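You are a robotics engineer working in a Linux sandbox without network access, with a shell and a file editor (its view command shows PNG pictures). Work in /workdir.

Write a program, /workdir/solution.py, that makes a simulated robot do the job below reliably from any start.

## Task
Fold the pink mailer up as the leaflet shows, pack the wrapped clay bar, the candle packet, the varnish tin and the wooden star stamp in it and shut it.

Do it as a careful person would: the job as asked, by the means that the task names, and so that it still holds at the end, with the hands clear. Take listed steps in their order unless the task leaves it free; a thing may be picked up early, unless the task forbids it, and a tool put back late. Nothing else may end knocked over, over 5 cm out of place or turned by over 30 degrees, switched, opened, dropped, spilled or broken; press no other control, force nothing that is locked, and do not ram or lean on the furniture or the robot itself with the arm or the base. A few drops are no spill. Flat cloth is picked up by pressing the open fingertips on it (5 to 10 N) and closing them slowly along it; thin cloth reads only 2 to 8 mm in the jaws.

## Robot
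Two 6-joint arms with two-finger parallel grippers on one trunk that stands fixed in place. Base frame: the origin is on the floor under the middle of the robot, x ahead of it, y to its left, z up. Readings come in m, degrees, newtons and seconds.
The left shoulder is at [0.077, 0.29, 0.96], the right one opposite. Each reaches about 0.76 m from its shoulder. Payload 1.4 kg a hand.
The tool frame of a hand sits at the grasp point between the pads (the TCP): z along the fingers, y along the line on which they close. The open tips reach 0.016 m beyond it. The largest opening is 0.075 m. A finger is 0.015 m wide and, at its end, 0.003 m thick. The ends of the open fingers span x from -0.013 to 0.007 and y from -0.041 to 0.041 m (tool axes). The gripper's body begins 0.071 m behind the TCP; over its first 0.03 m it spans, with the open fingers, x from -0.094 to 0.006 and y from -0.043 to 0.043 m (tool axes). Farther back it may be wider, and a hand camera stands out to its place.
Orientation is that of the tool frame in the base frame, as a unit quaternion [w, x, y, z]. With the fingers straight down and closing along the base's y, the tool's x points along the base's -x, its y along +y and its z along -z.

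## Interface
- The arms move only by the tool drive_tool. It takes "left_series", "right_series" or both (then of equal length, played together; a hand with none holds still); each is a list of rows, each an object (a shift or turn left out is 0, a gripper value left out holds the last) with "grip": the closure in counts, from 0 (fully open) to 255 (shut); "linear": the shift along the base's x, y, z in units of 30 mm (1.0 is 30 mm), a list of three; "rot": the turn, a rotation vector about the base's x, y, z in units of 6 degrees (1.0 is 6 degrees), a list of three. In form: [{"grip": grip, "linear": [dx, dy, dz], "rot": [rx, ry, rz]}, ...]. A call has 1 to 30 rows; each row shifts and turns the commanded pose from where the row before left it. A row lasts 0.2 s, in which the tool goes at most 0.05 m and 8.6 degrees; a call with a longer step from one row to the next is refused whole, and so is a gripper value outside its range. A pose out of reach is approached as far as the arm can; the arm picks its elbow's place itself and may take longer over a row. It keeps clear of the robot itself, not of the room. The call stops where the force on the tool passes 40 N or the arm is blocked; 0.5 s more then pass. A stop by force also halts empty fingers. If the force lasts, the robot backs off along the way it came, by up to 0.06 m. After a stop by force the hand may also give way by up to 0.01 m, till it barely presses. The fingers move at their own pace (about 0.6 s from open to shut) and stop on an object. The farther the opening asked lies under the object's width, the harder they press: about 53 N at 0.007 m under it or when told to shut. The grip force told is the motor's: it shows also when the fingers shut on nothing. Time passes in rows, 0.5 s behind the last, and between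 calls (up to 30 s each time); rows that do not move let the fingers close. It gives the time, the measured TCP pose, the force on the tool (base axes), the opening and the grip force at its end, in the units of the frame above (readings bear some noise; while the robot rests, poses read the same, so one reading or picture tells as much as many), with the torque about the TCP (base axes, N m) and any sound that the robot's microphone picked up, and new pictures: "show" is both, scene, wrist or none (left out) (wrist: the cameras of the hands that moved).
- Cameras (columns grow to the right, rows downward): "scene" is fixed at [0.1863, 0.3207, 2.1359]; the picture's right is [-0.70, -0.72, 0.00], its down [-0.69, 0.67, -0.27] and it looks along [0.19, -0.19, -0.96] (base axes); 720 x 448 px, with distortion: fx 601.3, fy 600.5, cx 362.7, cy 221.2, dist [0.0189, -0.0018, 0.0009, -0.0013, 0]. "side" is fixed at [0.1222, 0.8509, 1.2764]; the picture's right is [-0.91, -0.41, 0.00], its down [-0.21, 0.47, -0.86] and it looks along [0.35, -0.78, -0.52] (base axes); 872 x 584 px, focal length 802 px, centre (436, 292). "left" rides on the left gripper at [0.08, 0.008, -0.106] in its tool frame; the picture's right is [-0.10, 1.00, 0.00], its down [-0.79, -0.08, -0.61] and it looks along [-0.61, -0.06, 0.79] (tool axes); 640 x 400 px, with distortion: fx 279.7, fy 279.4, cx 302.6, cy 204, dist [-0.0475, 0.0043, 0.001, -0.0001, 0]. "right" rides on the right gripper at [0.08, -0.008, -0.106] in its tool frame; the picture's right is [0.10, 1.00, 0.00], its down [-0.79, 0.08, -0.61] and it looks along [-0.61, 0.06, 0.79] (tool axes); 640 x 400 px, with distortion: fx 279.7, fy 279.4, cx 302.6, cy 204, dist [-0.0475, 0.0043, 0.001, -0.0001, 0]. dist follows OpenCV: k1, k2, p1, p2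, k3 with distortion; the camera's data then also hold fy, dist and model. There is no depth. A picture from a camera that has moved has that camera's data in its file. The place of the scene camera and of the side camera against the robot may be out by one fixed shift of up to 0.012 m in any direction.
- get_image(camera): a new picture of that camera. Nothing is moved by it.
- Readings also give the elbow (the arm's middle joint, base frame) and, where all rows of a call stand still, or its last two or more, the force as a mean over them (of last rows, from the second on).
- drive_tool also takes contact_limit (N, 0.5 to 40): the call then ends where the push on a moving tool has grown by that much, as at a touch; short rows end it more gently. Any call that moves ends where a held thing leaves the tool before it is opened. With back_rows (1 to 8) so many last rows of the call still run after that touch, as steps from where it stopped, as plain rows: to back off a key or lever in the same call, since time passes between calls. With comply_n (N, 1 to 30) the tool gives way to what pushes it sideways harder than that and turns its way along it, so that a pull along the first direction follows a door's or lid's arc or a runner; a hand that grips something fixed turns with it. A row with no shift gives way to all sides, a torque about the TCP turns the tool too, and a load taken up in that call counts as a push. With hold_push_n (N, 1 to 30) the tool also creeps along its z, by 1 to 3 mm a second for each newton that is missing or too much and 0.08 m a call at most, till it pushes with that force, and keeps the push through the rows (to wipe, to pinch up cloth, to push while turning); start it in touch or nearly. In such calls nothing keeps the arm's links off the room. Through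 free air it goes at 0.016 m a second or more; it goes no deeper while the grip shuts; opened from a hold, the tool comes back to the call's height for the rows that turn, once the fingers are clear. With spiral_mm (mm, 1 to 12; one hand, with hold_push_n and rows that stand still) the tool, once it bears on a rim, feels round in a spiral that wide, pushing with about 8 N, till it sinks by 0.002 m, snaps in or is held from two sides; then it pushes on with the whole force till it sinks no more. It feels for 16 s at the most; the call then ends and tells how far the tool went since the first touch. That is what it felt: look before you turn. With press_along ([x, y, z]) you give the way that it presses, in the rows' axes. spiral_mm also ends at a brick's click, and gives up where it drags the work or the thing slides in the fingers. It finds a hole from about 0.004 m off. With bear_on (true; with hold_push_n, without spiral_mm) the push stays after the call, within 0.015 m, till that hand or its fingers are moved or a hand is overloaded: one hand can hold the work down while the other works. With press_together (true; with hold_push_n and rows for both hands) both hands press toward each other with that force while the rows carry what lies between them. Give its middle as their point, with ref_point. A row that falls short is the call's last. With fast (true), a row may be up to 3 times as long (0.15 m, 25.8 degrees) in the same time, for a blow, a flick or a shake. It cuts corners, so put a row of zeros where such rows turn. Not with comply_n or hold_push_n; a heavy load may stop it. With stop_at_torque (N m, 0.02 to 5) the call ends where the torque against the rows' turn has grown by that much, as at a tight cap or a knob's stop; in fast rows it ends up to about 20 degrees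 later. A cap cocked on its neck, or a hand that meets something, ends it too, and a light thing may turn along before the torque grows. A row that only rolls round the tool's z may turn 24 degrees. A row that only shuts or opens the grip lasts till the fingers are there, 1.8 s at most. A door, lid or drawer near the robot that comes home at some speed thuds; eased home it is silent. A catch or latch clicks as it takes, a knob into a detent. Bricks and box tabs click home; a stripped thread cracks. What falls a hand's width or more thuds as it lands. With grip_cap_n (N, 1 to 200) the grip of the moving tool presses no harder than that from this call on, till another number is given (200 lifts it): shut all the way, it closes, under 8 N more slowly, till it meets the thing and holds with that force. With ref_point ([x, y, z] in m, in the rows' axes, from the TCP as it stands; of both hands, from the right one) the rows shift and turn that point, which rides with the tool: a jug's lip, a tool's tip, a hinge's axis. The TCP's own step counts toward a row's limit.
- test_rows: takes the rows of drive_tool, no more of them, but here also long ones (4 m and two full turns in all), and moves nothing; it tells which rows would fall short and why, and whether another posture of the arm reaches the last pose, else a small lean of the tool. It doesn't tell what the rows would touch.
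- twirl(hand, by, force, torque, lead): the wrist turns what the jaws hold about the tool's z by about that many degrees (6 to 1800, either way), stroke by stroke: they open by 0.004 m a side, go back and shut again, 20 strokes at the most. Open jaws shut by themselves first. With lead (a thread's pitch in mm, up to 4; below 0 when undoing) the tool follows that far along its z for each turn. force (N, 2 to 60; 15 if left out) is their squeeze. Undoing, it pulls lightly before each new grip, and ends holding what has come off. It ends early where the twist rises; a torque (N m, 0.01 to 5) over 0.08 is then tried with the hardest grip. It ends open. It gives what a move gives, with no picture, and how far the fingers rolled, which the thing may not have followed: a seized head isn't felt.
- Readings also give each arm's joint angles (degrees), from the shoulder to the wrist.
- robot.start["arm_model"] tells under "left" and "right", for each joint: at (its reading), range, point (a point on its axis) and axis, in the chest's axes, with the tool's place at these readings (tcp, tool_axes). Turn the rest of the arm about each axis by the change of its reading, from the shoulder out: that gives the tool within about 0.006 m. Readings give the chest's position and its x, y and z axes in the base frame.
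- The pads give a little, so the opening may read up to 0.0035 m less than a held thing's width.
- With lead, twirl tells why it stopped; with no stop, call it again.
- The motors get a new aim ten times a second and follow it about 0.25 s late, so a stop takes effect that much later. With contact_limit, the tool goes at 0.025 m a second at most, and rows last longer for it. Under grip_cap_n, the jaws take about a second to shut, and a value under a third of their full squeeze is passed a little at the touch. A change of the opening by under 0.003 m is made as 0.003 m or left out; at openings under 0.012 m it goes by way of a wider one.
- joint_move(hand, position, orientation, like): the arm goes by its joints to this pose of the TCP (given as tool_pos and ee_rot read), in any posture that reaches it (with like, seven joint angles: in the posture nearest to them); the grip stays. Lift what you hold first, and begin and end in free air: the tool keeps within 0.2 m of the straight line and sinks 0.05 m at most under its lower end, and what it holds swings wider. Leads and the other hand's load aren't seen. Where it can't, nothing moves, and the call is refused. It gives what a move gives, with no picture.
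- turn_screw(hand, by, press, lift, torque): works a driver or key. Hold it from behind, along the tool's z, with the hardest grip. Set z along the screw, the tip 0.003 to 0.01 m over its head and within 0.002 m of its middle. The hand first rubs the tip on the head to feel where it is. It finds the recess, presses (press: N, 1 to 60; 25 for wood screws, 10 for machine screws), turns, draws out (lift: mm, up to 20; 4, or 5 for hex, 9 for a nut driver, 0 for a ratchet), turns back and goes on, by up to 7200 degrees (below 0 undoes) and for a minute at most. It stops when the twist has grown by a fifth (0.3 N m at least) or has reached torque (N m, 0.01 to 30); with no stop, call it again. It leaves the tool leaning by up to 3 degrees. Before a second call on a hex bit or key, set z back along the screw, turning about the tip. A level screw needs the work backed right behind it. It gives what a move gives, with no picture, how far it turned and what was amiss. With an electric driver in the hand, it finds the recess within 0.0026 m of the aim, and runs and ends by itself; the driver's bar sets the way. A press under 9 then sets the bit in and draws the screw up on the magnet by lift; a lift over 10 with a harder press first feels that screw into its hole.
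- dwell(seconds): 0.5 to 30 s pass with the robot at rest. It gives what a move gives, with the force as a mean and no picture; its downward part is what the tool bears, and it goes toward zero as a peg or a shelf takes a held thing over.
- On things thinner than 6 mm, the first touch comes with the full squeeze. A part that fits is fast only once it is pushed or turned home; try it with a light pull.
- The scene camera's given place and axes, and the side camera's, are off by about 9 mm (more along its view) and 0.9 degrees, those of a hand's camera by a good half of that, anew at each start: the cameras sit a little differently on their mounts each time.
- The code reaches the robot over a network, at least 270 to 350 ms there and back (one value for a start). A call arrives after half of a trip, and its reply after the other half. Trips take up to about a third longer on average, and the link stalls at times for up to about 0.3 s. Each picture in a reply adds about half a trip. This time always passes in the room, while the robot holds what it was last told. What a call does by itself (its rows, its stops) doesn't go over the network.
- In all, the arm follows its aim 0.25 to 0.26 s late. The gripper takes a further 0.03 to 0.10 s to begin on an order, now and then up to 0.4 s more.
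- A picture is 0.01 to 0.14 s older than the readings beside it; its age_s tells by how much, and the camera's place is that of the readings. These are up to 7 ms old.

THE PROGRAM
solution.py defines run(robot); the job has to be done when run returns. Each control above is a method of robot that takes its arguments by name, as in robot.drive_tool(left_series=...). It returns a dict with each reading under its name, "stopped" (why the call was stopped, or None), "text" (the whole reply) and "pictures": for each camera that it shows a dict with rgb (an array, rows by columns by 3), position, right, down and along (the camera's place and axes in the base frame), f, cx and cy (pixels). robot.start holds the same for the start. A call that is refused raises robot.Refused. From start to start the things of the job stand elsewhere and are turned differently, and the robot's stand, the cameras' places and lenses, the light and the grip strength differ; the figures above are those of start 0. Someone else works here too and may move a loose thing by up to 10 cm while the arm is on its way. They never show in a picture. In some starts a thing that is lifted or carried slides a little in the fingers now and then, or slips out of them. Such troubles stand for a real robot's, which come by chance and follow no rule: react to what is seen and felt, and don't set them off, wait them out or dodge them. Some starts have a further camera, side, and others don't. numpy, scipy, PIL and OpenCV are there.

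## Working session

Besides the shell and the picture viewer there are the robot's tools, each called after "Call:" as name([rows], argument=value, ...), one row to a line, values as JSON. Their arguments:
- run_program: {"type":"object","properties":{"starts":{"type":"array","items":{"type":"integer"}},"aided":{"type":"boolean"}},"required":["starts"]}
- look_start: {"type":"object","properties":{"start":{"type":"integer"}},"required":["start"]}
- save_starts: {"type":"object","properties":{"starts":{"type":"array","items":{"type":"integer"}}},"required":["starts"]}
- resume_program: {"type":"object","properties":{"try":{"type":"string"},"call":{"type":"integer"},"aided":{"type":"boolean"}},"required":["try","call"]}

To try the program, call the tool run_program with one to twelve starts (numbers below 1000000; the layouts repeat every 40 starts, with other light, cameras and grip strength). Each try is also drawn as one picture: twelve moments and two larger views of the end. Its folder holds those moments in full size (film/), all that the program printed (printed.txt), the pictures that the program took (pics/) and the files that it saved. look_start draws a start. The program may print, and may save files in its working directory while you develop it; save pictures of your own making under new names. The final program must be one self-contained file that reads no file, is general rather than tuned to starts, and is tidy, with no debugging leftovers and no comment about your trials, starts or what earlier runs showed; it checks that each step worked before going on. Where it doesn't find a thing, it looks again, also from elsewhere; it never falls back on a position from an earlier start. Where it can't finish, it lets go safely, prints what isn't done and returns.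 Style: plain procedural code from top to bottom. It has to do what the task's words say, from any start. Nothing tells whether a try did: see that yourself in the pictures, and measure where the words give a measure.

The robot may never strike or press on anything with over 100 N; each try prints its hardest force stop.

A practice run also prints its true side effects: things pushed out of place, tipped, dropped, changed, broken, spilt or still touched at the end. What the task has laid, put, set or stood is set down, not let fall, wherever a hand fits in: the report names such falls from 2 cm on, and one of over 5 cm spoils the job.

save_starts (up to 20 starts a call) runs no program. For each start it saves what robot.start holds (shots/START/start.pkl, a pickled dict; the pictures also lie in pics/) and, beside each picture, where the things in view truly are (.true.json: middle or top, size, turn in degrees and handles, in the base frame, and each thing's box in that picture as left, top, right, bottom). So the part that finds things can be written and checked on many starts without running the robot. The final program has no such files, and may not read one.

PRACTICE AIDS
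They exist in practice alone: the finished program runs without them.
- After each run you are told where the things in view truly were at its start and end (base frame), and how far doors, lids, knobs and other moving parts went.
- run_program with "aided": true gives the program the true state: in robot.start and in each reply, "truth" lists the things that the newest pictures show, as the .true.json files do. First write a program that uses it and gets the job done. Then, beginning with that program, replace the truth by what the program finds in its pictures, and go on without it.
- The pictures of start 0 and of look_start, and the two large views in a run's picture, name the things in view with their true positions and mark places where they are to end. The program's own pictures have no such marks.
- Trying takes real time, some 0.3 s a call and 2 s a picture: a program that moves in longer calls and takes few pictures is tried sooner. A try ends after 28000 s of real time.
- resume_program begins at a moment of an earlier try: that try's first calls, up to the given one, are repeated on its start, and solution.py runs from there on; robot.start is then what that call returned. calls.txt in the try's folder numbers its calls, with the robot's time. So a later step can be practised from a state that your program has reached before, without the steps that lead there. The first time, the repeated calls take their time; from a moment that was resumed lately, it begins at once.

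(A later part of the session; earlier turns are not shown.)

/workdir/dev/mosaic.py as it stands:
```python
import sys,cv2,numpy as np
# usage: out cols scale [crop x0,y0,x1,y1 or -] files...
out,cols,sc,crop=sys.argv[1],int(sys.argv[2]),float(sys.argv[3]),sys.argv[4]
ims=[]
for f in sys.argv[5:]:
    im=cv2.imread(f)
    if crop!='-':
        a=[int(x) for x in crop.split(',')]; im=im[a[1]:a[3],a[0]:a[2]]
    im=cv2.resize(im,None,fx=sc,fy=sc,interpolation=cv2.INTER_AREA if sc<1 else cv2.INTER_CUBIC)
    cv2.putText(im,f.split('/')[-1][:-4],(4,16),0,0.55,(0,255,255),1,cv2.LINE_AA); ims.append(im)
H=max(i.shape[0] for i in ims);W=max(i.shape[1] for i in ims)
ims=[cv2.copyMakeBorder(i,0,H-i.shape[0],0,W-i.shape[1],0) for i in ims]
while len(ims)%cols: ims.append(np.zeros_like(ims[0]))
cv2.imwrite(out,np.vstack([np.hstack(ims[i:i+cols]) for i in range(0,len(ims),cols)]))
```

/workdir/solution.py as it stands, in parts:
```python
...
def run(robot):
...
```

Call:
run_program(starts=[412,404,402,409,415,413,435,439,411,400,406,428], aided=false)

```text
start 412: the program ran to its end; ended at 1276 s after 618 calls; force stops 0; side effects: none; picture: runs/108_start412/film.png
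truly, at the start (base frame, m): pink mailer middle [0.52, -0.119, 0.741], turned 159.0 degrees; wrapped clay bar middle [0.536, 0.085, 0.749], turned 160.0 degrees; pink mailer inside top [0.518, -0.123, 0.743], turned 159.0 degrees; candle packet middle [0.701, 0.026, 0.749], turned -157.0 degrees; varnish tin middle [0.576, -0.467, 0.749], turned -168.0 degrees; wooden star stamp middle [0.723, -0.44, 0.749], turned -161.0 degrees; pink mailer right lid wing middle [0.361, -0.242, 0.741], turned to 0.0 degrees (shut 90.0, open 0.0); pink mailer tuck flap middle [0.429, -0.354, 0.741], turned to -0.0 degrees (shut 90.0, open 0.0); pink mailer lid middle [0.458, -0.278, 0.741], turned to -0.0 degrees (shut 90.0, open 0.0); pink mailer right back ear middle [0.382, -0.157, 0.741], turned to 0.0 degrees (shut 90.0, open 0.0); pink mailer back wall middle [0.489, -0.2, 0.741], turned to -0.0 degrees (shut 90.0, open 0.0); roller hand crank middle [0.544, 0.538, 0.761], turned -82.0 degrees; pink mailer left lid wing middle [0.555, -0.316, 0.741], turned to 0.0 degrees (shut 90.0, open 0.0); pink mailer right outer wall middle [0.405, -0.075, 0.741], turned to -0.0 degrees (shut 90.0, open 0.0); pink mailer right wall top middle [0.374, -0.063, 0.741], turned to -0.0 degrees (shut 90.0, open 0.0); pink mailer right inner wall middle [0.344, -0.051, 0.741], turned to -0.0 degrees (shut 90.0, open 0.0)
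truly, at the end (base frame, m): pink mailer middle [0.433, -0.004, 0.741], turned -69.0 degrees; wrapped clay bar middle [0.438, 0.03, 0.752], turned -68.0 degrees; pink mailer inside top [0.437, -0.002, 0.743], turned -69.0 degrees; candle packet middle [0.394, 0.016, 0.752], turned -69.0 degrees; varnish tin middle [0.468, -0.035, 0.752], turned -131.0 degrees; wooden star stamp middle [0.419, -0.058, 0.752], turned -68.0 degrees; roller hand crank middle [0.544, 0.538, 0.761], turned -82.0 degrees
truly, parts that move: pink mailer right lid wing turns from 90 (shut) to 0 (open) degrees: 0 at the start, 0 to 172 on the way, 99 at the end; pink mailer tuck flap turns from 90 (shut) to 0 (open) degrees: -0 at the start, -5.2 to 133.4 on the way, 88.1 at the end; pink mailer lid turns from 90 (shut) to 0 (open) degrees: -0 at the start, -61.5 to 91.5 on the way, 91.5 at the end; pink mailer right back ear turns from 90 (shut) to 0 (open) degrees: 0 at the start, -6.9 to 147.4 on the way, 89.5 at the end; pink mailer back wall turns from 90 (shut) to 0 (open) degrees: -0 at the start, -0 to 140.9 on the way, 90.9 at the end; pink mailer left lid wing turns from 90 (shut) to 0 (open) degrees: 0 at the start, 0 to 172 on the way, 103.3 at the end; pink mailer right outer wall turns from 90 (shut) to 0 (open) degrees: -0 at the start, -0.4 to 90.4 on the way, 89.5 at the end; pink mailer right wall top turns from 90 (shut) to 0 (open) degrees: -0 at the start, -0 to 99.5 on the way, 88.7 at the end
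Setback: the jaws have missed the star stamp
The mailer is folded, packed and shut.

start 404: the program ran to its end; ended at 1189 s after 577 calls; force stops 0; side effects: none; picture: runs/108_start404/film.png
truly, at the start (base frame, m): pink mailer middle [0.41, -0.037, 0.741], turned 63.0 degrees; wrapped clay bar middle [0.353, 0.265, 0.749], turned 21.0 degrees; pink mailer inside top [0.406, -0.035, 0.743], turned 63.0 degrees; candle packet middle [0.61, 0.219, 0.749], turned 9.0 degrees; varnish tin middle [0.341, -0.347, 0.749], turned -115.0 degrees; wooden star stamp middle [0.435, -0.264, 0.749], turned -101.0 degrees; pink mailer left wall top middle [0.34, -0.176, 0.741], turned to 0.0 degrees (shut 90.0, open 0.0); pink mailer left outer wall middle [0.355, -0.147, 0.741], turned to -0.0 degrees (shut 90.0, open 0.0); pink mailer left inner wall middle [0.326, -0.205, 0.741], turned to 0.0 degrees (shut 90.0, open 0.0); pink mailer left front ear middle [0.434, -0.177, 0.741], turned to -0.0 degrees (shut 90.0, open 0.0); pink mailer left back ear middle [0.283, -0.102, 0.741], turned to 0.0 degrees (shut 90.0, open 0.0); pink mailer front wall middle [0.487, -0.075, 0.741], turned to 0.0 degrees (shut 90.0, open 0.0); pink mailer lid middle [0.257, 0.039, 0.741], turned to -0.0 degrees (shut 90.0, open 0.0); pink mailer right lid wing middle [0.303, 0.133, 0.741], turned to 0.0 degrees (shut 90.0, open 0.0); pink mailer tuck flap middle [0.185, 0.075, 0.741], turned to -0.0 degrees (shut 90.0, open 0.0); pink mailer back wall middle [0.333, 0.002, 0.741], turned to -0.0 degrees (shut 90.0, open 0.0)
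truly, at the end (base frame, m): pink mailer middle [0.432, 0.002, 0.741], turned -69.0 degrees; wrapped clay bar middle [0.441, 0.037, 0.752], turned 111.0 degrees; pink mailer inside top [0.436, 0.004, 0.743], turned -69.0 degrees; candle packet middle [0.4, 0.02, 0.752], turned 106.0 degrees; varnish tin middle [0.472, -0.031, 0.752], turned -76.0 degrees; wooden star stamp middle [0.421, -0.048, 0.752], turned -70.0 degrees; roller side plate middle [0.51, 0.719, 0.758], turned -90.0 degrees
truly, parts that move: pink mailer left wall top turns from 90 (shut) to 0 (open) degrees: 0 at the start, 0 to 99.3 on the way, 88.1 at the end; pink mailer left outer wall turns from 90 (shut) to 0 (open) degrees: -0 at the start, -0 to 90.4 on the way, 89.5 at the end; pink mailer left inner wall turns from 90 (shut) to 0 (open) degrees: 0 at the start, 0 to 109.9 on the way, 91.2 at the end; pink mailer left front ear turns from 90 (shut) to 0 (open) degrees: -0 at the start, -18.1 to 172 on the way, 89.5 at the end; pink mailer left back ear turns from 90 (shut) to 0 (open) degrees: 0 at the start, -7.1 to 149.3 on the way, 89.5 at the end; pink mailer front wall turns from 90 (shut) to 0 (open) degrees: 0 at the start, 0 to 143.3 on the way, 89.3 at the end; pink mailer lid turns from 90 (shut) to 0 (open) degrees: -0 at the start, -61.7 to 91.5 on the way, 91.5 at the end; pink mailer right lid wing turns from 90 (shut) to 0 (open) degrees: 0 at the start, 0 to 172 on the way, 99 at the end
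The mailer is folded, packed and shut.

start 402: the program ran to its end; ended at 1613 s after 799 calls; force stops 0; side effects: none; picture: runs/108_start402/film.png
truly, at the start (base frame, m): pink mailer middle [0.474, 0.039, 0.741], turned -58.0 degrees; wrapped clay bar middle [0.413, 0.441, 0.749], turned 101.0 degrees; pink mailer inside top [0.477, 0.041, 0.743], turned -58.0 degrees; candle packet middle [0.723, 0.311, 0.749], turned 90.0 degrees; varnish tin middle [0.378, -0.139, 0.749], turned 5.0 degrees; wooden star stamp middle [0.47, -0.213, 0.749], turned -57.0 degrees; pink mailer left inner wall middle [0.375, 0.199, 0.741], turned to 0.0 degrees (shut 90.0, open 0.0); pink mailer left wall top middle [0.392, 0.171, 0.741], turned to 0.0 degrees (shut 90.0, open 0.0); pink mailer left outer wall middle [0.409, 0.144, 0.741], turned to -0.0 degrees (shut 90.0, open 0.0); pink mailer left front ear middle [0.342, 0.092, 0.741], turned to -0.0 degrees (shut 90.0, open 0.0); pink mailer left back ear middle [0.486, 0.181, 0.741], turned to 0.0 degrees (shut 90.0, open 0.0); pink mailer front wall middle [0.401, -0.006, 0.741], turned to 0.0 degrees (shut 90.0, open 0.0); pink mailer left lid wing middle [0.565, 0.217, 0.741], turned to 0.0 degrees (shut 90.0, open 0.0); pink mailer back wall middle [0.547, 0.084, 0.741], turned to -0.0 degrees (shut 90.0, open 0.0); pink mailer right front ear middle [0.462, -0.103, 0.741], turned to -0.0 degrees (shut 90.0, open 0.0); pink mailer lid middle [0.619, 0.129, 0.741], turned to -0.0 degrees (shut 90.0, open 0.0)
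truly, at the end (base frame, m): pink mailer middle [0.444, 0.0, 0.741], turned -60.0 degrees; wrapped clay bar middle [0.444, 0.041, 0.752], turned 119.0 degrees; pink mailer inside top [0.447, 0.002, 0.743], turned -60.0 degrees; candle packet middle [0.408, 0.018, 0.752], turned 116.0 degrees; varnish tin middle [0.483, -0.028, 0.752], turned 52.0 degrees; wooden star stamp middle [0.439, -0.053, 0.752], turned 32.0 degrees; roller hand crank middle [0.494, 0.738, 0.761], turned -82.0 degrees
truly, parts that move: pink mailer left inner wall turns from 90 (shut) to 0 (open) degrees: 0 at the start, 0 to 111.2 on the way, 92.3 at the end; pink mailer left wall top turns from 90 (shut) to 0 (open) degrees: 0 at the start, -0.1 to 99.5 on the way, 87 at the end; pink mailer left outer wall turns from 90 (shut) to 0 (open) degrees: -0 at the start, -0 to 90.4 on the way, 89.5 at the end; pink mailer left front ear turns from 90 (shut) to 0 (open) degrees: -0 at the start, -3.4 to 172 on the way, 89.5 at the end; pink mailer left back ear turns from 90 (shut) to 0 (open) degrees: 0 at the start, -7.6 to 146.3 on the way, 89.5 at the end; pink mailer front wall turns from 90 (shut) to 0 (open) degrees: 0 at the start, -1 to 136.3 on the way, 90.8 at the end; pink mailer left lid wing turns from 90 (shut) to 0 (open) degrees: 0 at the start, 0 to 172 on the way, 103 at the end; pink mailer back wall turns from 90 (shut) to 0 (open) degrees: -0 at the start, -0 to 141.4 on the way, 90.9 at the end
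Setback: the candle packet is still in the way
Setback: the clay bar has slipped out of the jaws
Setback: the lid has not stayed shut
Setback: the lid has not stayed shut
Setback: the lid has not stayed shut
Setback: the lid has not stayed shut
Setback: the lid has not stayed shut
Not done: shut the lid

start 409: the program ran to its end; ended at 1199 s after 583 calls; force stops 0; side effects: none; picture: runs/108_start409/film.png
truly, at the start (base frame, m): pink mailer middle [0.398, -0.099, 0.741], turned -6.0 degrees; wrapped clay bar middle [0.494, 0.312, 0.749], turned 29.0 degrees; pink mailer inside top [0.399, -0.095, 0.743], turned -6.0 degrees; candle packet middle [0.519, 0.442, 0.749], turned 27.0 degrees; varnish tin middle [0.36, -0.276, 0.749], turned -77.0 degrees; wooden star stamp middle [0.628, -0.272, 0.749], turned -130.0 degrees; pink mailer front wall middle [0.39, -0.184, 0.741], turned to 0.0 degrees (shut 90.0, open 0.0); pink mailer tuck flap middle [0.424, 0.151, 0.741], turned to -0.0 degrees (shut 90.0, open 0.0); pink mailer left front ear middle [0.276, -0.172, 0.741], turned to -0.0 degrees (shut 90.0, open 0.0); pink mailer left lid wing middle [0.312, 0.082, 0.741], turned to 0.0 degrees (shut 90.0, open 0.0); pink mailer lid middle [0.415, 0.071, 0.741], turned to -0.0 degrees (shut 90.0, open 0.0); pink mailer left outer wall middle [0.276, -0.087, 0.741], turned to -0.0 degrees (shut 90.0, open 0.0); pink mailer left wall top middle [0.243, -0.083, 0.741], turned to -0.0 degrees (shut 90.0, open 0.0); pink mailer right front ear middle [0.504, -0.195, 0.741], turned to -0.0 degrees (shut 90.0, open 0.0); pink mailer left inner wall middle [0.211, -0.08, 0.741], turned to -0.0 degrees (shut 90.0, open 0.0); pink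 mailer back wall middle [0.407, -0.013, 0.741], turned to -0.0 degrees (shut 90.0, open 0.0)
truly, at the end (base frame, m): pink mailer middle [0.418, -0.016, 0.741], turned -71.0 degrees; wrapped clay bar middle [0.426, 0.018, 0.752], turned 109.0 degrees; pink mailer inside top [0.421, -0.014, 0.743], turned -71.0 degrees; candle packet middle [0.373, 0.001, 0.752], turned 110.0 degrees; varnish tin middle [0.449, -0.049, 0.752], turned -15.0 degrees; wooden star stamp middle [0.401, -0.066, 0.752], turned -161.0 degrees; roller hand crank middle [0.394, 0.739, 0.761], turned -82.0 degrees
truly, parts that move: pink mailer front wall turns from 90 (shut) to 0 (open) degrees: 0 at the start, -0.7 to 143.1 on the way, 89.4 at the end; pink mailer tuck flap turns from 90 (shut) to 0 (open) degrees: -0 at the start, -3.5 to 133.8 on the way, 88.1 at the end; pink mailer left front ear turns from 90 (shut) to 0 (open) degrees: -0 at the start, -17.7 to 172 on the way, 89.5 at the end; pink mailer left lid wing turns from 90 (shut) to 0 (open) degrees: 0 at the start, 0 to 172 on the way, 103.2 at the end; pink mailer lid turns from 90 (shut) to 0 (open) degrees: -0 at the start, -60.8 to 91.5 on the way, 91.5 at the end; pink mailer left outer wall turns from 90 (shut) to 0 (open) degrees: -0 at the start, -0.9 to 90.4 on the way, 89.5 at the end; pink mailer left wall top turns from 90 (shut) to 0 (open) degrees: -0 at the start, -0.1 to 99.4 on the way, 89 at the end; pink mailer right front ear turns from 90 (shut) to 0 (open) degrees: -0 at the start, -17.7 to 172 on the way, 89.5 at the end
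The mailer is folded, packed and shut.

start 415: the program ran to its end; ended at 1261 s after 625 calls; force stops 0; side effects: none; picture: runs/108_start415/film.png
truly, at the start (base frame, m): pink mailer middle [0.39, -0.274, 0.741], turned 24.0 degrees; wrapped clay bar middle [0.324, 0.112, 0.749], turned 21.0 degrees; pink mailer inside top [0.388, -0.271, 0.743], turned 24.0 degrees; candle packet middle [0.575, 0.046, 0.749], turned 67.0 degrees; varnish tin middle [0.375, -0.479, 0.749], turned -137.0 degrees; wooden star stamp middle [0.279, -0.484, 0.749], turned -40.0 degrees; pink mailer tuck flap middle [0.289, -0.044, 0.741], turned to -0.0 degrees (shut 90.0, open 0.0); pink mailer lid middle [0.321, -0.118, 0.741], turned to -0.0 degrees (shut 90.0, open 0.0); pink mailer left lid wing middle [0.226, -0.159, 0.741], turned to 0.0 degrees (shut 90.0, open 0.0); pink mailer right lid wing middle [0.416, -0.076, 0.741], turned to 0.0 degrees (shut 90.0, open 0.0); pink mailer left outer wall middle [0.277, -0.324, 0.741], turned to -0.0 degrees (shut 90.0, open 0.0); pink mailer left wall top middle [0.247, -0.337, 0.741], turned to -0.0 degrees (shut 90.0, open 0.0); pink mailer back wall middle [0.355, -0.195, 0.741], turned to -0.0 degrees (shut 90.0, open 0.0); pink mailer left inner wall middle [0.218, -0.35, 0.741], turned to 0.0 degrees (shut 90.0, open 0.0); pink mailer left front ear middle [0.319, -0.398, 0.741], turned to -0.0 degrees (shut 90.0, open 0.0); pink mailer left back ear middle [0.251, -0.243, 0.741], turned to 0.0 degrees (shut 90.0, open 0.0)
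truly, at the end (base frame, m): pink mailer middle [0.427, -0.012, 0.741], turned -71.0 degrees; wrapped clay bar middle [0.44, 0.024, 0.752], turned 109.0 degrees; pink mailer inside top [0.43, -0.01, 0.743], turned -71.0 degrees; candle packet middle [0.396, 0.01, 0.752], turned 105.0 degrees; varnish tin middle [0.462, -0.045, 0.752], turned -85.0 degrees; wooden star stamp middle [0.414, -0.062, 0.752], turned 110.0 degrees; roller side plate middle [0.51, 0.569, 0.758], turned -90.0 degrees; cheek rest middle [0.51, 0.565, 0.746], turned -90.0 degrees
truly, parts that move: pink mailer tuck flap turns from 90 (shut) to 0 (open) degrees: -0 at the start, -3.5 to 132.6 on the way, 88.1 at the end; pink mailer lid turns from 90 (shut) to 0 (open) degrees: -0 at the start, -60.2 to 91.5 on the way, 91.5 at the end; pink mailer left lid wing turns from 90 (shut) to 0 (open) degrees: 0 at the start, 0 to 172 on the way, 103.3 at the end; pink mailer right lid wing turns from 90 (shut) to 0 (open) degrees: 0 at the start, 0 to 172 on the way, 98.9 at the end; pink mailer left outer wall turns from 90 (shut) to 0 (open) degrees: -0 at the start, -0 to 90.4 on the way, 89.5 at the end; pink mailer left wall top turns from 90 (shut) to 0 (open) degrees: -0 at the start, -0.1 to 99.4 on the way, 87.7 at the end; pink mailer back wall turns from 90 (shut) to 0 (open) degrees: -0 at the start, -0 to 140.6 on the way, 90.9 at the end; pink mailer left inner wall turns from 90 (shut) to 0 (open) degrees: 0 at the start, 0 to 108.8 on the way, 91.6 at the end
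Setback: the back wall is not held upright
The mailer is folded, packed and shut.

start 413: the program ran to its end; ended at 1239 s after 594 calls; force stops 1, the hardest at 40 N; side effects: none; picture: runs/108_start413/film.png
truly, at the start (base frame, m): pink mailer middle [0.466, -0.103, 0.741], turned -84.0 degrees; wrapped clay bar middle [0.591, 0.197, 0.749], turned 14.0 degrees; pink mailer inside top [0.47, -0.103, 0.743], turned -84.0 degrees; candle packet middle [0.428, 0.214, 0.749], turned 76.0 degrees; varnish tin middle [0.506, -0.365, 0.749], turned 58.0 degrees; wooden star stamp middle [0.551, -0.446, 0.749], turned -12.0 degrees; pink mailer right front ear middle [0.393, -0.226, 0.741], turned to -0.0 degrees (shut 90.0, open 0.0); pink mailer right inner wall middle [0.485, -0.29, 0.741], turned to 0.0 degrees (shut 90.0, open 0.0); roller hand crank middle [0.544, 0.638, 0.761], turned -82.0 degrees; pink mailer right wall top middle [0.482, -0.258, 0.741], turned to 0.0 degrees (shut 90.0, open 0.0); pink mailer right outer wall middle [0.478, -0.225, 0.741], turned to -0.0 degrees (shut 90.0, open 0.0)
truly, at the end (base frame, m): pink mailer middle [0.434, 0.007, 0.741], turned -66.0 degrees; wrapped clay bar middle [0.439, 0.045, 0.752], turned 113.0 degrees; pink mailer inside top [0.438, 0.009, 0.743], turned -66.0 degrees; candle packet middle [0.393, 0.023, 0.752], turned 115.0 degrees; varnish tin middle [0.473, -0.023, 0.752], turned 140.0 degrees; wooden star stamp middle [0.427, -0.046, 0.752], turned 24.0 degrees; roller hand crank middle [0.544, 0.638, 0.761], turned -82.0 degrees
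truly, parts that move: pink mailer right front ear turns from 90 (shut) to 0 (open) degrees: -0 at the start, -14.5 to 172 on the way, 89.5 at the end; pink mailer right inner wall turns from 90 (shut) to 0 (open) degrees: 0 at the start, 0 to 108.3 on the way, 91.5 at the end; pink mailer right wall top turns from 90 (shut) to 0 (open) degrees: 0 at the start, -0.1 to 99.2 on the way, 87.8 at the end; pink mailer right outer wall turns from 90 (shut) to 0 (open) degrees: -0 at the start, -0 to 90.4 on the way, 89.5 at the end; pink mailer front wall turns from 90 (shut) to 0 (open) degrees: 0 at the start, 0 to 141.9 on the way, 89.4 at the end; pink mailer left front ear turns from 90 (shut) to 0 (open) degrees: -0 at the start, -14.5 to 172 on the way, 89.5 at the end; pink mailer back wall turns from 90 (shut) to 0 (open) degrees: -0 at the start, -0 to 141.5 on the way, 90.9 at the end; pink mailer left outer wall turns from 90 (shut) to 0 (open) degrees: -0 at the start, -0 to 90.4 on the way, 89.5 at the end
The mailer is folded, packed and shut.

start 435: the program ran to its end; ended at 1362 s after 672 calls; force stops 0; side effects: none; picture: runs/108_start435/film.png
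truly, at the start (base frame, m): pink mailer middle [0.473, -0.073, 0.741], turned 65.0 degrees; wrapped clay bar middle [0.616, 0.271, 0.749], turned -137.0 degrees; pink mailer inside top [0.47, -0.071, 0.743], turned 65.0 degrees; candle packet middle [0.273, 0.324, 0.749], turned 36.0 degrees; varnish tin middle [0.298, -0.205, 0.749], turned 93.0 degrees; wooden star stamp middle [0.523, -0.277, 0.749], turned -75.0 degrees; pink mailer left back ear middle [0.348, -0.141, 0.741], turned to 0.0 degrees (shut 90.0, open 0.0); pink mailer right lid wing middle [0.361, 0.093, 0.741], turned to 0.0 degrees (shut 90.0, open 0.0); pink mailer left wall top middle [0.408, -0.214, 0.741], turned to 0.0 degrees (shut 90.0, open 0.0); pink mailer left outer wall middle [0.422, -0.184, 0.741], turned to -0.0 degrees (shut 90.0, open 0.0); pink mailer left inner wall middle [0.394, -0.243, 0.741], turned to 0.0 degrees (shut 90.0, open 0.0); pink mailer tuck flap middle [0.245, 0.033, 0.741], turned to -0.0 degrees (shut 90.0, open 0.0); pink mailer lid middle [0.319, -0.001, 0.741], turned to -0.0 degrees (shut 90.0, open 0.0); pink mailer left lid wing middle [0.274, -0.095, 0.741], turned to 0.0 degrees (shut 90.0, open 0.0); pink mailer right back ear middle [0.445, 0.067, 0.741], turned to 0.0 degrees (shut 90.0, open 0.0); pink mailer back wall middle [0.395, -0.037, 0.741], turned to -0.0 degrees (shut 90.0, open 0.0)
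truly, at the end (base frame, m): pink mailer middle [0.439, -0.004, 0.741], turned -68.0 degrees; wrapped clay bar middle [0.45, 0.034, 0.752], turned -68.0 degrees; pink mailer inside top [0.443, -0.003, 0.743], turned -68.0 degrees; candle packet middle [0.408, 0.018, 0.752], turned 109.0 degrees; varnish tin middle [0.476, -0.037, 0.752], turned 120.0 degrees; wooden star stamp middle [0.428, -0.055, 0.752], turned 21.0 degrees; roller hand crank middle [0.394, 0.689, 0.761], turned -82.0 degrees; roller side plate middle [0.51, 0.719, 0.758], turned -90.0 degrees; cheek rest middle [0.51, 0.715, 0.746], turned -90.0 degrees
truly, parts that move: pink mailer left back ear turns from 90 (shut) to 0 (open) degrees: 0 at the start, -7.5 to 146.7 on the way, 89.5 at the end; pink mailer right lid wing turns from 90 (shut) to 0 (open) degrees: 0 at the start, 0 to 172 on the way, 99.1 at the end; pink mailer left wall top turns from 90 (shut) to 0 (open) degrees: 0 at the start, 0 to 98.8 on the way, 88.6 at the end; pink mailer left outer wall turns from 90 (shut) to 0 (open) degrees: -0 at the start, -0 to 90.4 on the way, 89.5 at the end; pink mailer left inner wall turns from 90 (shut) to 0 (open) degrees: 0 at the start, 0 to 106.4 on the way, 90.7 at the end; pink mailer tuck flap turns from 90 (shut) to 0 (open) degrees: -0 at the start, -4.6 to 127.3 on the way, 88.1 at the end; pink mailer lid turns from 90 (shut) to 0 (open) degrees: -0 at the start, -61.1 to 91.5 on the way, 91.5 at the end; pink mailer left lid wing turns from 90 (shut) to 0 (open) degrees: 0 at the start, 0 to 172 on the way, 103.3 at the end
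Setback: the jaws have missed the candle packet
Setback: the candle packet has slipped out of the jaws
The mailer is folded, packed and shut.

start 439: the program ran to its end; ended at 1310 s after 629 calls; force stops 0; side effects: none; picture: runs/108_start439/film.png
truly, at the start (base frame, m): pink mailer middle [0.428, -0.127, 0.741], turned -116.0 degrees; wrapped clay bar middle [0.478, 0.19, 0.749], turned 25.0 degrees; pink mailer inside top [0.432, -0.129, 0.743], turned -116.0 degrees; candle packet middle [0.674, 0.135, 0.749], turned 34.0 degrees; varnish tin middle [0.369, -0.522, 0.749], turned -155.0 degrees; wooden star stamp middle [0.514, -0.424, 0.749], turned -38.0 degrees; roller hand crank middle [0.494, 0.538, 0.761], turned -82.0 degrees; pink mailer right inner wall middle [0.347, -0.297, 0.741], turned to 0.0 degrees (shut 90.0, open 0.0); pink mailer right wall top middle [0.361, -0.268, 0.741], turned to 0.0 degrees (shut 90.0, open 0.0); roller side plate middle [0.61, 0.569, 0.758], turned -90.0 degrees; cheek rest middle [0.61, 0.565, 0.746], turned -90.0 degrees; pink mailer right outer wall middle [0.375, -0.238, 0.741], turned to -0.0 degrees (shut 90.0, open 0.0); pink mailer right back ear middle [0.455, -0.267, 0.741], turned to 0.0 degrees (shut 90.0, open 0.0); pink mailer left front ear middle [0.401, 0.013, 0.741], turned to -0.0 degrees (shut 90.0, open 0.0); pink mailer right front ear middle [0.302, -0.194, 0.741], turned to -0.0 degrees (shut 90.0, open 0.0)
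truly, at the end (base frame, m): pink mailer middle [0.426, -0.004, 0.741], turned -69.0 degrees; wrapped clay bar middle [0.438, 0.033, 0.752], turned 108.0 degrees; pink mailer inside top [0.429, -0.003, 0.743], turned -69.0 degrees; candle packet middle [0.386, 0.012, 0.752], turned 109.0 degrees; varnish tin middle [0.46, -0.04, 0.752], turned -105.0 degrees; wooden star stamp middle [0.414, -0.054, 0.752], turned 21.0 degrees; roller hand crank middle [0.494, 0.538, 0.761], turned -82.0 degrees; roller side plate middle [0.61, 0.569, 0.758], turned -90.0 degrees; cheek rest middle [0.61, 0.565, 0.746], turned -90.0 degrees
truly, parts that move: pink mailer right inner wall turns from 90 (shut) to 0 (open) degrees: 0 at the start, 0 to 106.7 on the way, 90 at the end; pink mailer right wall top turns from 90 (shut) to 0 (open) degrees: 0 at the start, 0 to 99.3 on the way, 89.3 at the end; pink mailer right outer wall turns from 90 (shut) to 0 (open) degrees: -0 at the start, -1.9 to 90.4 on the way, 89.5 at the end; pink mailer right back ear turns from 90 (shut) to 0 (open) degrees: 0 at the start, -7.5 to 148.6 on the way, 89.5 at the end; pink mailer left front ear turns from 90 (shut) to 0 (open) degrees: -0 at the start, -17.4 to 172 on the way, 89.5 at the end; pink mailer right front ear turns from 90 (shut) to 0 (open) degrees: -0 at the start, -17.4 to 172 on the way, 89.5 at the end; pink mailer right lid wing turns from 90 (shut) to 0 (open) degrees: 0 at the start, 0 to 172 on the way, 99 at the end; pink mailer front wall turns from 90 (shut) to 0 (open) degrees: 0 at the start, 0 to 143 on the way, 89.4 at the end
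The mailer is folded, packed and shut.

start 411: the program ran to its end; ended at 1392 s after 666 calls; force stops 0; side effects: none; picture: runs/108_start411/film.png
truly, at the start (base frame, m): pink mailer middle [0.493, -0.138, 0.741], turned 87.0 degrees; wrapped clay bar middle [0.379, 0.175, 0.749], turned 127.0 degrees; pink mailer inside top [0.489, -0.137, 0.743], turned 87.0 degrees; candle packet middle [0.479, 0.272, 0.749], turned -157.0 degrees; varnish tin middle [0.663, -0.32, 0.749], turned -81.0 degrees; wooden star stamp middle [0.607, -0.402, 0.749], turned 90.0 degrees; pink mailer right lid wing middle [0.328, -0.025, 0.741], turned to 0.0 degrees (shut 90.0, open 0.0); pink mailer right back ear middle [0.415, -0.019, 0.741], turned to 0.0 degrees (shut 90.0, open 0.0); pink mailer left lid wing middle [0.317, -0.232, 0.741], turned to 0.0 degrees (shut 90.0, open 0.0); pink mailer left back ear middle [0.403, -0.248, 0.741], turned to 0.0 degrees (shut 90.0, open 0.0); pink mailer right inner wall middle [0.503, 0.05, 0.741], turned to 0.0 degrees (shut 90.0, open 0.0); pink mailer right wall top middle [0.502, 0.018, 0.741], turned to 0.0 degrees (shut 90.0, open 0.0); pink mailer lid middle [0.323, -0.129, 0.741], turned to -0.0 degrees (shut 90.0, open 0.0); pink mailer tuck flap middle [0.243, -0.125, 0.741], turned to -0.0 degrees (shut 90.0, open 0.0); pink mailer right outer wall middle [0.5, -0.015, 0.741], turned to -0.0 degrees (shut 90.0, open 0.0); pink mailer back wall middle [0.407, -0.133, 0.741], turned to -0.0 degrees (shut 90.0, open 0.0)
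truly, at the end (base frame, m): pink mailer middle [0.433, -0.003, 0.741], turned -70.0 degrees; wrapped clay bar middle [0.441, 0.036, 0.752], turned -68.0 degrees; pink mailer inside top [0.437, -0.001, 0.743], turned -70.0 degrees; candle packet middle [0.399, 0.018, 0.752], turned -70.0 degrees; varnish tin middle [0.465, -0.037, 0.752], turned -19.0 degrees; wooden star stamp middle [0.423, -0.053, 0.752], turned 109.0 degrees
truly, parts that move: pink mailer right lid wing turns from 90 (shut) to 0 (open) degrees: 0 at the start, 0 to 172 on the way, 99.3 at the end; pink mailer right back ear turns from 90 (shut) to 0 (open) degrees: 0 at the start, -0.9 to 148.8 on the way, 89.5 at the end; pink mailer left lid wing turns from 90 (shut) to 0 (open) degrees: 0 at the start, 0 to 172 on the way, 103.2 at the end; pink mailer left back ear turns from 90 (shut) to 0 (open) degrees: 0 at the start, -7.3 to 147.1 on the way, 89.5 at the end; pink mailer right inner wall turns from 90 (shut) to 0 (open) degrees: 0 at the start, 0 to 110.4 on the way, 90.9 at the end; pink mailer right wall top turns from 90 (shut) to 0 (open) degrees: 0 at the start, 0 to 99.3 on the way, 88.4 at the end; pink mailer lid turns from 90 (shut) to 0 (open) degrees: -0 at the start, -62 to 91.5 on the way, 91.5 at the end; pink mailer tuck flap turns from 90 (shut) to 0 (open) degrees: -0 at the start, -4.8 to 129.9 on the way, 88.1 at the end
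Setback: the jaws have missed the clay bar
Setback: the back wall is not held upright
The mailer is folded, packed and shut.

start 400: the program ran to its end; ended at 1191 s after 569 calls; force stops 0; side effects: none; picture: runs/108_start400/film.png
truly, at the start (base frame, m): pink mailer middle [0.428, 0.015, 0.741], turned -51.0 degrees; wrapped clay bar middle [0.538, 0.466, 0.749], turned -46.0 degrees; pink mailer inside top [0.432, 0.018, 0.743], turned -51.0 degrees; candle packet middle [0.451, 0.301, 0.749], turned -18.0 degrees; varnish tin middle [0.582, -0.219, 0.749], turned -3.0 degrees; wooden star stamp middle [0.405, -0.34, 0.749], turned -125.0 degrees; pink mailer left inner wall middle [0.309, 0.161, 0.741], turned to 0.0 degrees (shut 90.0, open 0.0); pink mailer left wall top middle [0.33, 0.136, 0.741], turned to 0.0 degrees (shut 90.0, open 0.0); pink mailer left outer wall middle [0.351, 0.111, 0.741], turned to -0.0 degrees (shut 90.0, open 0.0); pink mailer front wall middle [0.362, -0.039, 0.741], turned to 0.0 degrees (shut 90.0, open 0.0); pink mailer left back ear middle [0.421, 0.158, 0.741], turned to 0.0 degrees (shut 90.0, open 0.0); pink mailer right front ear middle [0.436, -0.127, 0.741], turned to -0.0 degrees (shut 90.0, open 0.0); pink mailer left lid wing middle [0.495, 0.204, 0.741], turned to 0.0 degrees (shut 90.0, open 0.0); pink mailer left front ear middle [0.29, 0.051, 0.741], turned to -0.0 degrees (shut 90.0, open 0.0); pink mailer right outer wall middle [0.506, -0.08, 0.741], turned to -0.0 degrees (shut 90.0, open 0.0); pink mailer back wall middle [0.495, 0.07, 0.741], turned to -0.0 degrees (shut 90.0, open 0.0)
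truly, at the end (base frame, m): pink mailer middle [0.431, 0.003, 0.741], turned -68.0 degrees; wrapped clay bar middle [0.439, 0.039, 0.752], turned -66.0 degrees; pink mailer inside top [0.434, 0.005, 0.743], turned -68.0 degrees; candle packet middle [0.389, 0.019, 0.752], turned 112.0 degrees; varnish tin middle [0.47, -0.025, 0.752], turned 46.0 degrees; wooden star stamp middle [0.422, -0.044, 0.752], turned -68.0 degrees; roller hand crank middle [0.494, 0.738, 0.761], turned -82.0 degrees
truly, parts that move: pink mailer left inner wall turns from 90 (shut) to 0 (open) degrees: 0 at the start, 0 to 109.2 on the way, 90.9 at the end; pink mailer left wall top turns from 90 (shut) to 0 (open) degrees: 0 at the start, -0.1 to 99.3 on the way, 88.4 at the end; pink mailer left outer wall turns from 90 (shut) to 0 (open) degrees: -0 at the start, -0 to 90.4 on the way, 89.5 at the end; pink mailer front wall turns from 90 (shut) to 0 (open) degrees: 0 at the start, 0 to 142.6 on the way, 89.4 at the end; pink mailer left back ear turns from 90 (shut) to 0 (open) degrees: 0 at the start, -7.7 to 149.7 on the way, 89.5 at the end; pink mailer right front ear turns from 90 (shut) to 0 (open) degrees: -0 at the start, -16.4 to 172 on the way, 89.5 at the end; pink mailer left lid wing turns from 90 (shut) to 0 (open) degrees: 0 at the start, 0 to 172 on the way, 103.3 at the end; pink mailer left front ear turns from 90 (shut) to 0 (open) degrees: -0 at the start, -16.4 to 172 on the way, 89.5 at the end
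The mailer is folded, packed and shut.

start 406: the program ran to its end; ended at 1244 s after 605 calls; force stops 0; side effects: none; picture: runs/108_start406/film.png
truly, at the start (base frame, m): pink mailer middle [0.388, -0.106, 0.741], turned 23.0 degrees; wrapped clay bar middle [0.363, 0.335, 0.749], turned -86.0 degrees; pink mailer inside top [0.386, -0.102, 0.743], turned 23.0 degrees; candle packet middle [0.545, 0.309, 0.749], turned 72.0 degrees; varnish tin middle [0.278, -0.306, 0.749], turned 33.0 degrees; wooden star stamp middle [0.548, -0.264, 0.749], turned -162.0 degrees; pink mailer left outer wall middle [0.275, -0.154, 0.741], turned to -0.0 degrees (shut 90.0, open 0.0); pink mailer left wall top middle [0.244, -0.166, 0.741], turned to -0.0 degrees (shut 90.0, open 0.0); pink mailer left back ear middle [0.249, -0.072, 0.741], turned to 0.0 degrees (shut 90.0, open 0.0); pink mailer left front ear middle [0.315, -0.228, 0.741], turned to -0.0 degrees (shut 90.0, open 0.0); pink mailer left inner wall middle [0.214, -0.179, 0.741], turned to 0.0 degrees (shut 90.0, open 0.0); pink mailer back wall middle [0.354, -0.026, 0.741], turned to -0.0 degrees (shut 90.0, open 0.0); pink mailer front wall middle [0.421, -0.185, 0.741], turned to 0.0 degrees (shut 90.0, open 0.0); pink mailer left lid wing middle [0.226, 0.012, 0.741], turned to 0.0 degrees (shut 90.0, open 0.0); pink mailer lid middle [0.322, 0.051, 0.741], turned to -0.0 degrees (shut 90.0, open 0.0); pink mailer tuck flap middle [0.29, 0.126, 0.741], turned to -0.0 degrees (shut 90.0, open 0.0)
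truly, at the end (base frame, m): pink mailer middle [0.42, 0.001, 0.741], turned -69.0 degrees; wrapped clay bar middle [0.424, 0.036, 0.752], turned -69.0 degrees; pink mailer inside top [0.423, 0.002, 0.743], turned -69.0 degrees; candle packet middle [0.384, 0.019, 0.752], turned 104.0 degrees; varnish tin middle [0.453, -0.034, 0.752], turned 158.0 degrees; wooden star stamp middle [0.408, -0.053, 0.752], turned -159.0 degrees; roller hand crank middle [0.394, 0.689, 0.761], turned -82.0 degrees; roller side plate middle [0.51, 0.719, 0.758], turned -90.0 degrees; cheek rest middle [0.51, 0.715, 0.746], turned -90.0 degrees
truly, parts that move: pink mailer left outer wall turns from 90 (shut) to 0 (open) degrees: -0 at the start, -0 to 90.4 on the way, 89.5 at the end; pink mailer left wall top turns from 90 (shut) to 0 (open) degrees: -0 at the start, -0 to 99.4 on the way, 88.2 at the end; pink mailer left back ear turns from 90 (shut) to 0 (open) degrees: 0 at the start, -7.5 to 151.9 on the way, 89.5 at the end; pink mailer left front ear turns from 90 (shut) to 0 (open) degrees: -0 at the start, -5.4 to 172 on the way, 89.5 at the end; pink mailer left inner wall turns from 90 (shut) to 0 (open) degrees: 0 at the start, 0 to 107 on the way, 91.1 at the end; pink mailer back wall turns from 90 (shut) to 0 (open) degrees: -0 at the start, -0 to 141.3 on the way, 90.9 at the end; pink mailer front wall turns from 90 (shut) to 0 (open) degrees: 0 at the start, -0.3 to 137.5 on the way, 89.4 at the end; pink mailer left lid wing turns from 90 (shut) to 0 (open) degrees: 0 at the start, 0 to 172 on the way, 103.2 at the end
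Setback: the jaws have missed the star stamp
The mailer is folded, packed and shut.

start 428: the program ran to its end; ended at 1497 s after 783 calls; force stops 0; side effects: none; picture: runs/108_start428/film.png
truly, at the start (base frame, m): pink mailer middle [0.454, -0.072, 0.741], turned 24.0 degrees; wrapped clay bar middle [0.645, 0.224, 0.749], turned -123.0 degrees; pink mailer inside top [0.452, -0.068, 0.743], turned 24.0 degrees; candle packet middle [0.487, 0.376, 0.749], turned 13.0 degrees; varnish tin middle [0.592, -0.219, 0.749], turned 82.0 degrees; wooden star stamp middle [0.47, -0.333, 0.749], turned -48.0 degrees; roller hand crank middle [0.494, 0.738, 0.761], turned -82.0 degrees; pink mailer left front ear middle [0.382, -0.196, 0.741], turned to -0.0 degrees (shut 90.0, open 0.0); pink mailer left inner wall middle [0.281, -0.147, 0.741], turned to -0.0 degrees (shut 90.0, open 0.0); pink mailer tuck flap middle [0.353, 0.158, 0.741], turned to -0.0 degrees (shut 90.0, open 0.0); roller side plate middle [0.61, 0.769, 0.758], turned -90.0 degrees; cheek rest middle [0.61, 0.765, 0.746], turned -90.0 degrees; pink mailer left wall top middle [0.311, -0.134, 0.741], turned to -0.0 degrees (shut 90.0, open 0.0); pink mailer left outer wall middle [0.341, -0.121, 0.741], turned to -0.0 degrees (shut 90.0, open 0.0)
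truly, at the end (base frame, m): pink mailer middle [0.426, 0.016, 0.741], turned -91.0 degrees; wrapped clay bar middle [0.446, 0.046, 0.752], turned -90.0 degrees; pink mailer inside top [0.43, 0.016, 0.743], turned -91.0 degrees; candle packet middle [0.401, 0.049, 0.752], turned 89.0 degrees; varnish tin middle [0.469, -0.312, 0.749], turned 40.0 degrees; wooden star stamp middle [0.507, -0.359, 0.749], turned 39.0 degrees; roller hand crank middle [0.494, 0.738, 0.761], turned -82.0 degrees
truly, parts that move: pink mailer left front ear turns from 90 (shut) to 0 (open) degrees: -0 at the start, -18.2 to 172 on the way, 89.5 at the end; pink mailer left inner wall turns from 90 (shut) to 0 (open) degrees: -0 at the start, -0 to 107.2 on the way, 90.4 at the end; pink mailer tuck flap turns from 90 (shut) to 0 (open) degrees: -0 at the start, -4.1 to 4 on the way, 0.8 at the end; pink mailer left wall top turns from 90 (shut) to 0 (open) degrees: -0 at the start, -0 to 99.4 on the way, 88.9 at the end; pink mailer left outer wall turns from 90 (shut) to 0 (open) degrees: -0 at the start, -0 to 90.4 on the way, 89.5 at the end; pink mailer left back ear turns from 90 (shut) to 0 (open) degrees: 0 at the start, -6.9 to 149 on the way, 89.5 at the end; pink mailer back wall turns from 90 (shut) to 0 (open) degrees: -0 at the start, -0 to 141.1 on the way, 89.2 at the end; pink mailer front wall turns from 90 (shut) to 0 (open) degrees: 0 at the start, 0 to 143.4 on the way, 89.4 at the end
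Setback: the varnish tin has slipped out of the jaws
Setback: the varnish tin has slipped out of the jaws
Setback: the varnish tin is not in sight
Setback: the varnish tin is not in sight
Setback: the varnish tin is not in sight
Setback: the varnish tin is not in sight
Not done: pack the varnish tin; pack the star stamp; see that all four things are in; fold the lid's flaps; shut the lid
```

```bash
cd /workdir; export OMP_NUM_THREADS=1; P=runs/108_start428/pics; ls $P/*scene.png | tail -16 | xargs -n1 basename | tr '\n' ' '; L=$(ls $P/*.png | sort -t/ -k4 -n); python3 - <<'E'
import glob,subprocess
def num(p): return int(p.split('/')[-1].split('_')[0])
fs=sorted(glob.glob('runs/108_start428/pics/*.png'),key=num)
sc=[f for f in fs if 'scene' in f]
print([f.split('/')[-1][:-4] for f in fs[-150:-60]])
pick=sc[-14:-2:2]+[sc[-1]]+[f for f in fs if 'right' in f][-42::9]
subprocess.run(['python3','dev/mosaic.py','tmp/a.png','4','0.62','-']+pick[:12])
fs=sorted(glob.glob('runs/108_start402/pics/*.png'),key=num)
print([f.split('/')[-1][:-4] for f in fs[-60:]])
pick=[]
for a,b in zip(fs,fs[1:]+['']):
    if a.split('_')[-1]!=b.split('_')[-1] or num(b)-num(a)>2: pick.append(a)
subprocess.run(['python3','dev/mosaic.py','tmp/b.png','5','0.56','-']+pick[-32:-14]+pick[-2:])
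E
sed -n '/^def prop/,/^# ---/p' solution.py
```

```text
461_scene.png 468_scene.png 469_scene.png 474_scene.png 483_scene.png 490_scene.png 491_scene.png 496_scene.png 516_scene.png 518_scene.png 601_scene.png 603_scene.png 680_scene.png 682_scene.png 759_scene.png 761_scene.png ['565_right', '568_left', '569_left', '570_left', '572_left', '573_left', '575_left', '576_left', '577_left', '578_left', '581_right', '582_right', '583_right', '584_right', '587_right', '588_right', '590_right', '591_right', '599_left', '600_left', '601_scene', '603_scene', '606_right', '607_right', '609_right', '610_right', '612_right', '613_right', '616_left', '617_left', '619_left', '620_left', '623_right', '624_right', '626_right', '627_right', '630_left', '631_left', '633_left', '634_left', '636_left', '637_left', '641_right', '642_right', '644_right', '645_right', '647_right', '648_right', '651_left', '652_left', '654_left', '655_left', '657_left', '658_left', '659_left', '662_right', '663_right', '665_right', '666_right', '668_right', '669_right', '678_left', '679_left', '680_scene', '682_scene', '685_right', '686_right', '688_right', '689_right', '691_right', '692_right', '695_left', '696_left', '698_left', '699_left', '702_right', '703_right', '705_right', '706_right', '709_left', '710_left', '712_left', '713_left', '715_left', '716_left', '719_right', '720_right', '723_right', '724_right', '726_right']
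['541_right', '542_right', '543_scene', '545_right', '546_right', '552_scene', '559_scene', '560_scene', '563_right', '564_right', '565_scene', '567_right', '568_right', '569_right', '575_scene', '582_scene', '583_scene', '584_scene', '585_scene', '586_scene', '588_scene', '593_right', '594_right', '595_scene', '606_left', '607_left', '608_scene', '644_right', '645_right', '646_scene', '672_right', '673_right', '674_right', '675_scene', '683_left', '684_left', '685_scene', '714_right', '715_right', '716_right', '717_right', '718_scene', '726_left', '727_left', '728_scene', '757_right', '758_right', '759_scene', '767_left', '768_left', '769_scene', '796_right', '797_right', '798_scene', '806_left', '807_left', '808_scene', '837_right', '838_right', '839_scene']
def prop(hand):
    """Stand one fingertip on the table behind the box, with the other against its back wall."""
    axes = leaning(along(0, 1, 0), 21, 45, along(1, 0, 0))
    part, foot = CORNER + [0, np.sign(axes[:, 1] @ along(0, 1, 0)) * 35, 0], at(0, 124, 0)
    drive(hand, [touch(foot + along(-130, 10, 70), axes, part=part, width=66, free=True),
                 touch(foot + along(0, 20, 10), axes, part=part, width=66), touch(foot + 6 * UP, axes, part=part, width=66, step=5),
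                 touch(foot, axes, -UP, part, 66, step=2.5), touch(foot, axes, -15 * UP, part, 66)], rest=1)


def over_corner(lid, tuck, reach, spare=0.0, load=(0, 0)):
    """A waypoint with one fingertip so far down the tuck flap, and the other on the lid or so far off it."""
    back = along(0, 1, 0)
    onward, (flap, inward) = ray(back, 90 + lid)[1], ray(back, 90 + lid + tuck)
    corner = on_lid(lid, 0, 109.5)
    axes = leaning(back, np.interp(lid + tuck, [56, 84, 126, 160, 184], [-22, -7, -2, -12, -33]), 36, along(1, 0, 0))
    across = axes[:, 1] * np.sign(axes[:, 1] @ back)
    front = corner + reach * flap - 2 * inward
    width = min(OPEN, (front - corner + 2 * onward) @ onward / -(across @ onward) + spare)
    return touch(front + across * width / 2, axes, load[0] * onward + load[1] * inward, width=width)


# The lid's lean, the tuck flap's angle, the gap behind the rear finger, and the forces on lid and flap.
CLOSING = [(8, 76, 20, 0, 1.5), (20, 84, 14, 0, 2), (34, 92, 8, 0, 3), (42, 102, 2, 0.5, 4), (48, 112, 0, 1.5, 5),
           (55, 113, 0, 2.5, 5.5), (62, 113, 0, 3.5, 5.5), (68, 113, 0, 4, 5.5)] + 3 * [(71, 113, 0, 4, 5.5)]


def guide_tuck_in(hand):
    """Bring the lid down with the tuck flap held back, till its end is inside the front wall; then press on the lid alone.

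    A lid that is already half down gives way easily, so the finger then takes the flap near its end."""
    first, box, more = lid_lean(), S["box"], np.zeros(3)
    slack = np.clip((first - 5) / 35, 0, 1)
    start = over_corner(first, fold("tuck"), 23 + 19 * slack, 24)
    drive(hand, [to(start["tip"] + 40 * UP, start["axes"], start["width"], free=True), dict(start, step=8)])
    for lid, tuck, spare, down, inward in CLOSING:
        # The box gives way till it bears on the prop.
        S["box"] = box + np.interp(lid, [34, 48], [0, 6.5]) * along(0, 1, 0)
        reach, early = np.interp(lid, [0, 34], [23, 31]), slack * np.interp(lid, [42, 62], [1, 0])
        way = over_corner(max(lid, first + 0.15 * (tuck - 70)), tuck, reach + early * (42 - reach), spare + 8 * early, (down - early, inward))
        more = strive(hand, way, more) * (lid > 30)
        if lid > 70 and astray(hand)[2] < 3:
            break
    tip, axes = tip_now(hand)
    rear = np.sign(axes[:, 1] @ along(0, 1, 0)) * np.array([0, 0.5, 0])
    spot, width = tip + axes @ (CORNER + opening(hand) * rear), opening(hand)
    way = np.linalg.norm((spot - on_lid(0, 0, 0)) @ np.c_[along(0, 1, 0), UP])

    def pressing(lid, lean, wider, force):
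        return touch(spot + on_lid(lid, 0, way) - on_lid(71, 0, way), leaning(along(0, 1, 0), lean, 36, along(1, 0, 0)),
                     -force * UP, CORNER + (width + wider) * rear, width + wider)
    for stage in ((71, -33, 0, 5.5), (71, -27, 4, 5.5), (72, -20, 9, 5.5), (75, -12, 14, 6), (82, -4, 20, 8), (90, 0, 24, 12)):
        drive(hand, pressing(*stage), step=4, swing=4, rest=1)
    let_go(hand)


def press_lid(hand):
    axes = leaning(along(0, 1, 0), 0, 25, along(1, 0, 0))
    drive(hand, [touch(on_lid(90, 0, 96, -60), axes), touch(on_lid(90, 0, 96, -22), axes),
                 touch(on_lid(90, 0, 96, -2), axes, -4 * UP, step=3), touch(on_lid(90, 0, 96, 0), axes, -14 * UP)], rest=2)
    insist(tip_now(hand)[0][2] < TABLE + 67, "the lid does not go home")
    let_go(hand)


def shut_lid():
    if fold("lid") < 60:
        work_with("left")
        prop("left")
        work_with("right")
        guide_tuck_in("right")
        press_lid("right")
        let_go("left")
    else:
        work_with("right")
        drive("right", touch(on_lid(90, 0, 96, -80), leaning(along(0, 1, 0), 0, 25, along(1, 0, 0)), free=True))
        press_lid("right")
    S["folds"].update({"lid": 90.0, "tuck": 92.0})
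    stand_aside("left")
    inspect("right", "lid", stances=LOW_VIEWS)
    insist(lid_lean() > 76, "the lid has not stayed shut")


# ---------------------------------------------------------------- the job
```

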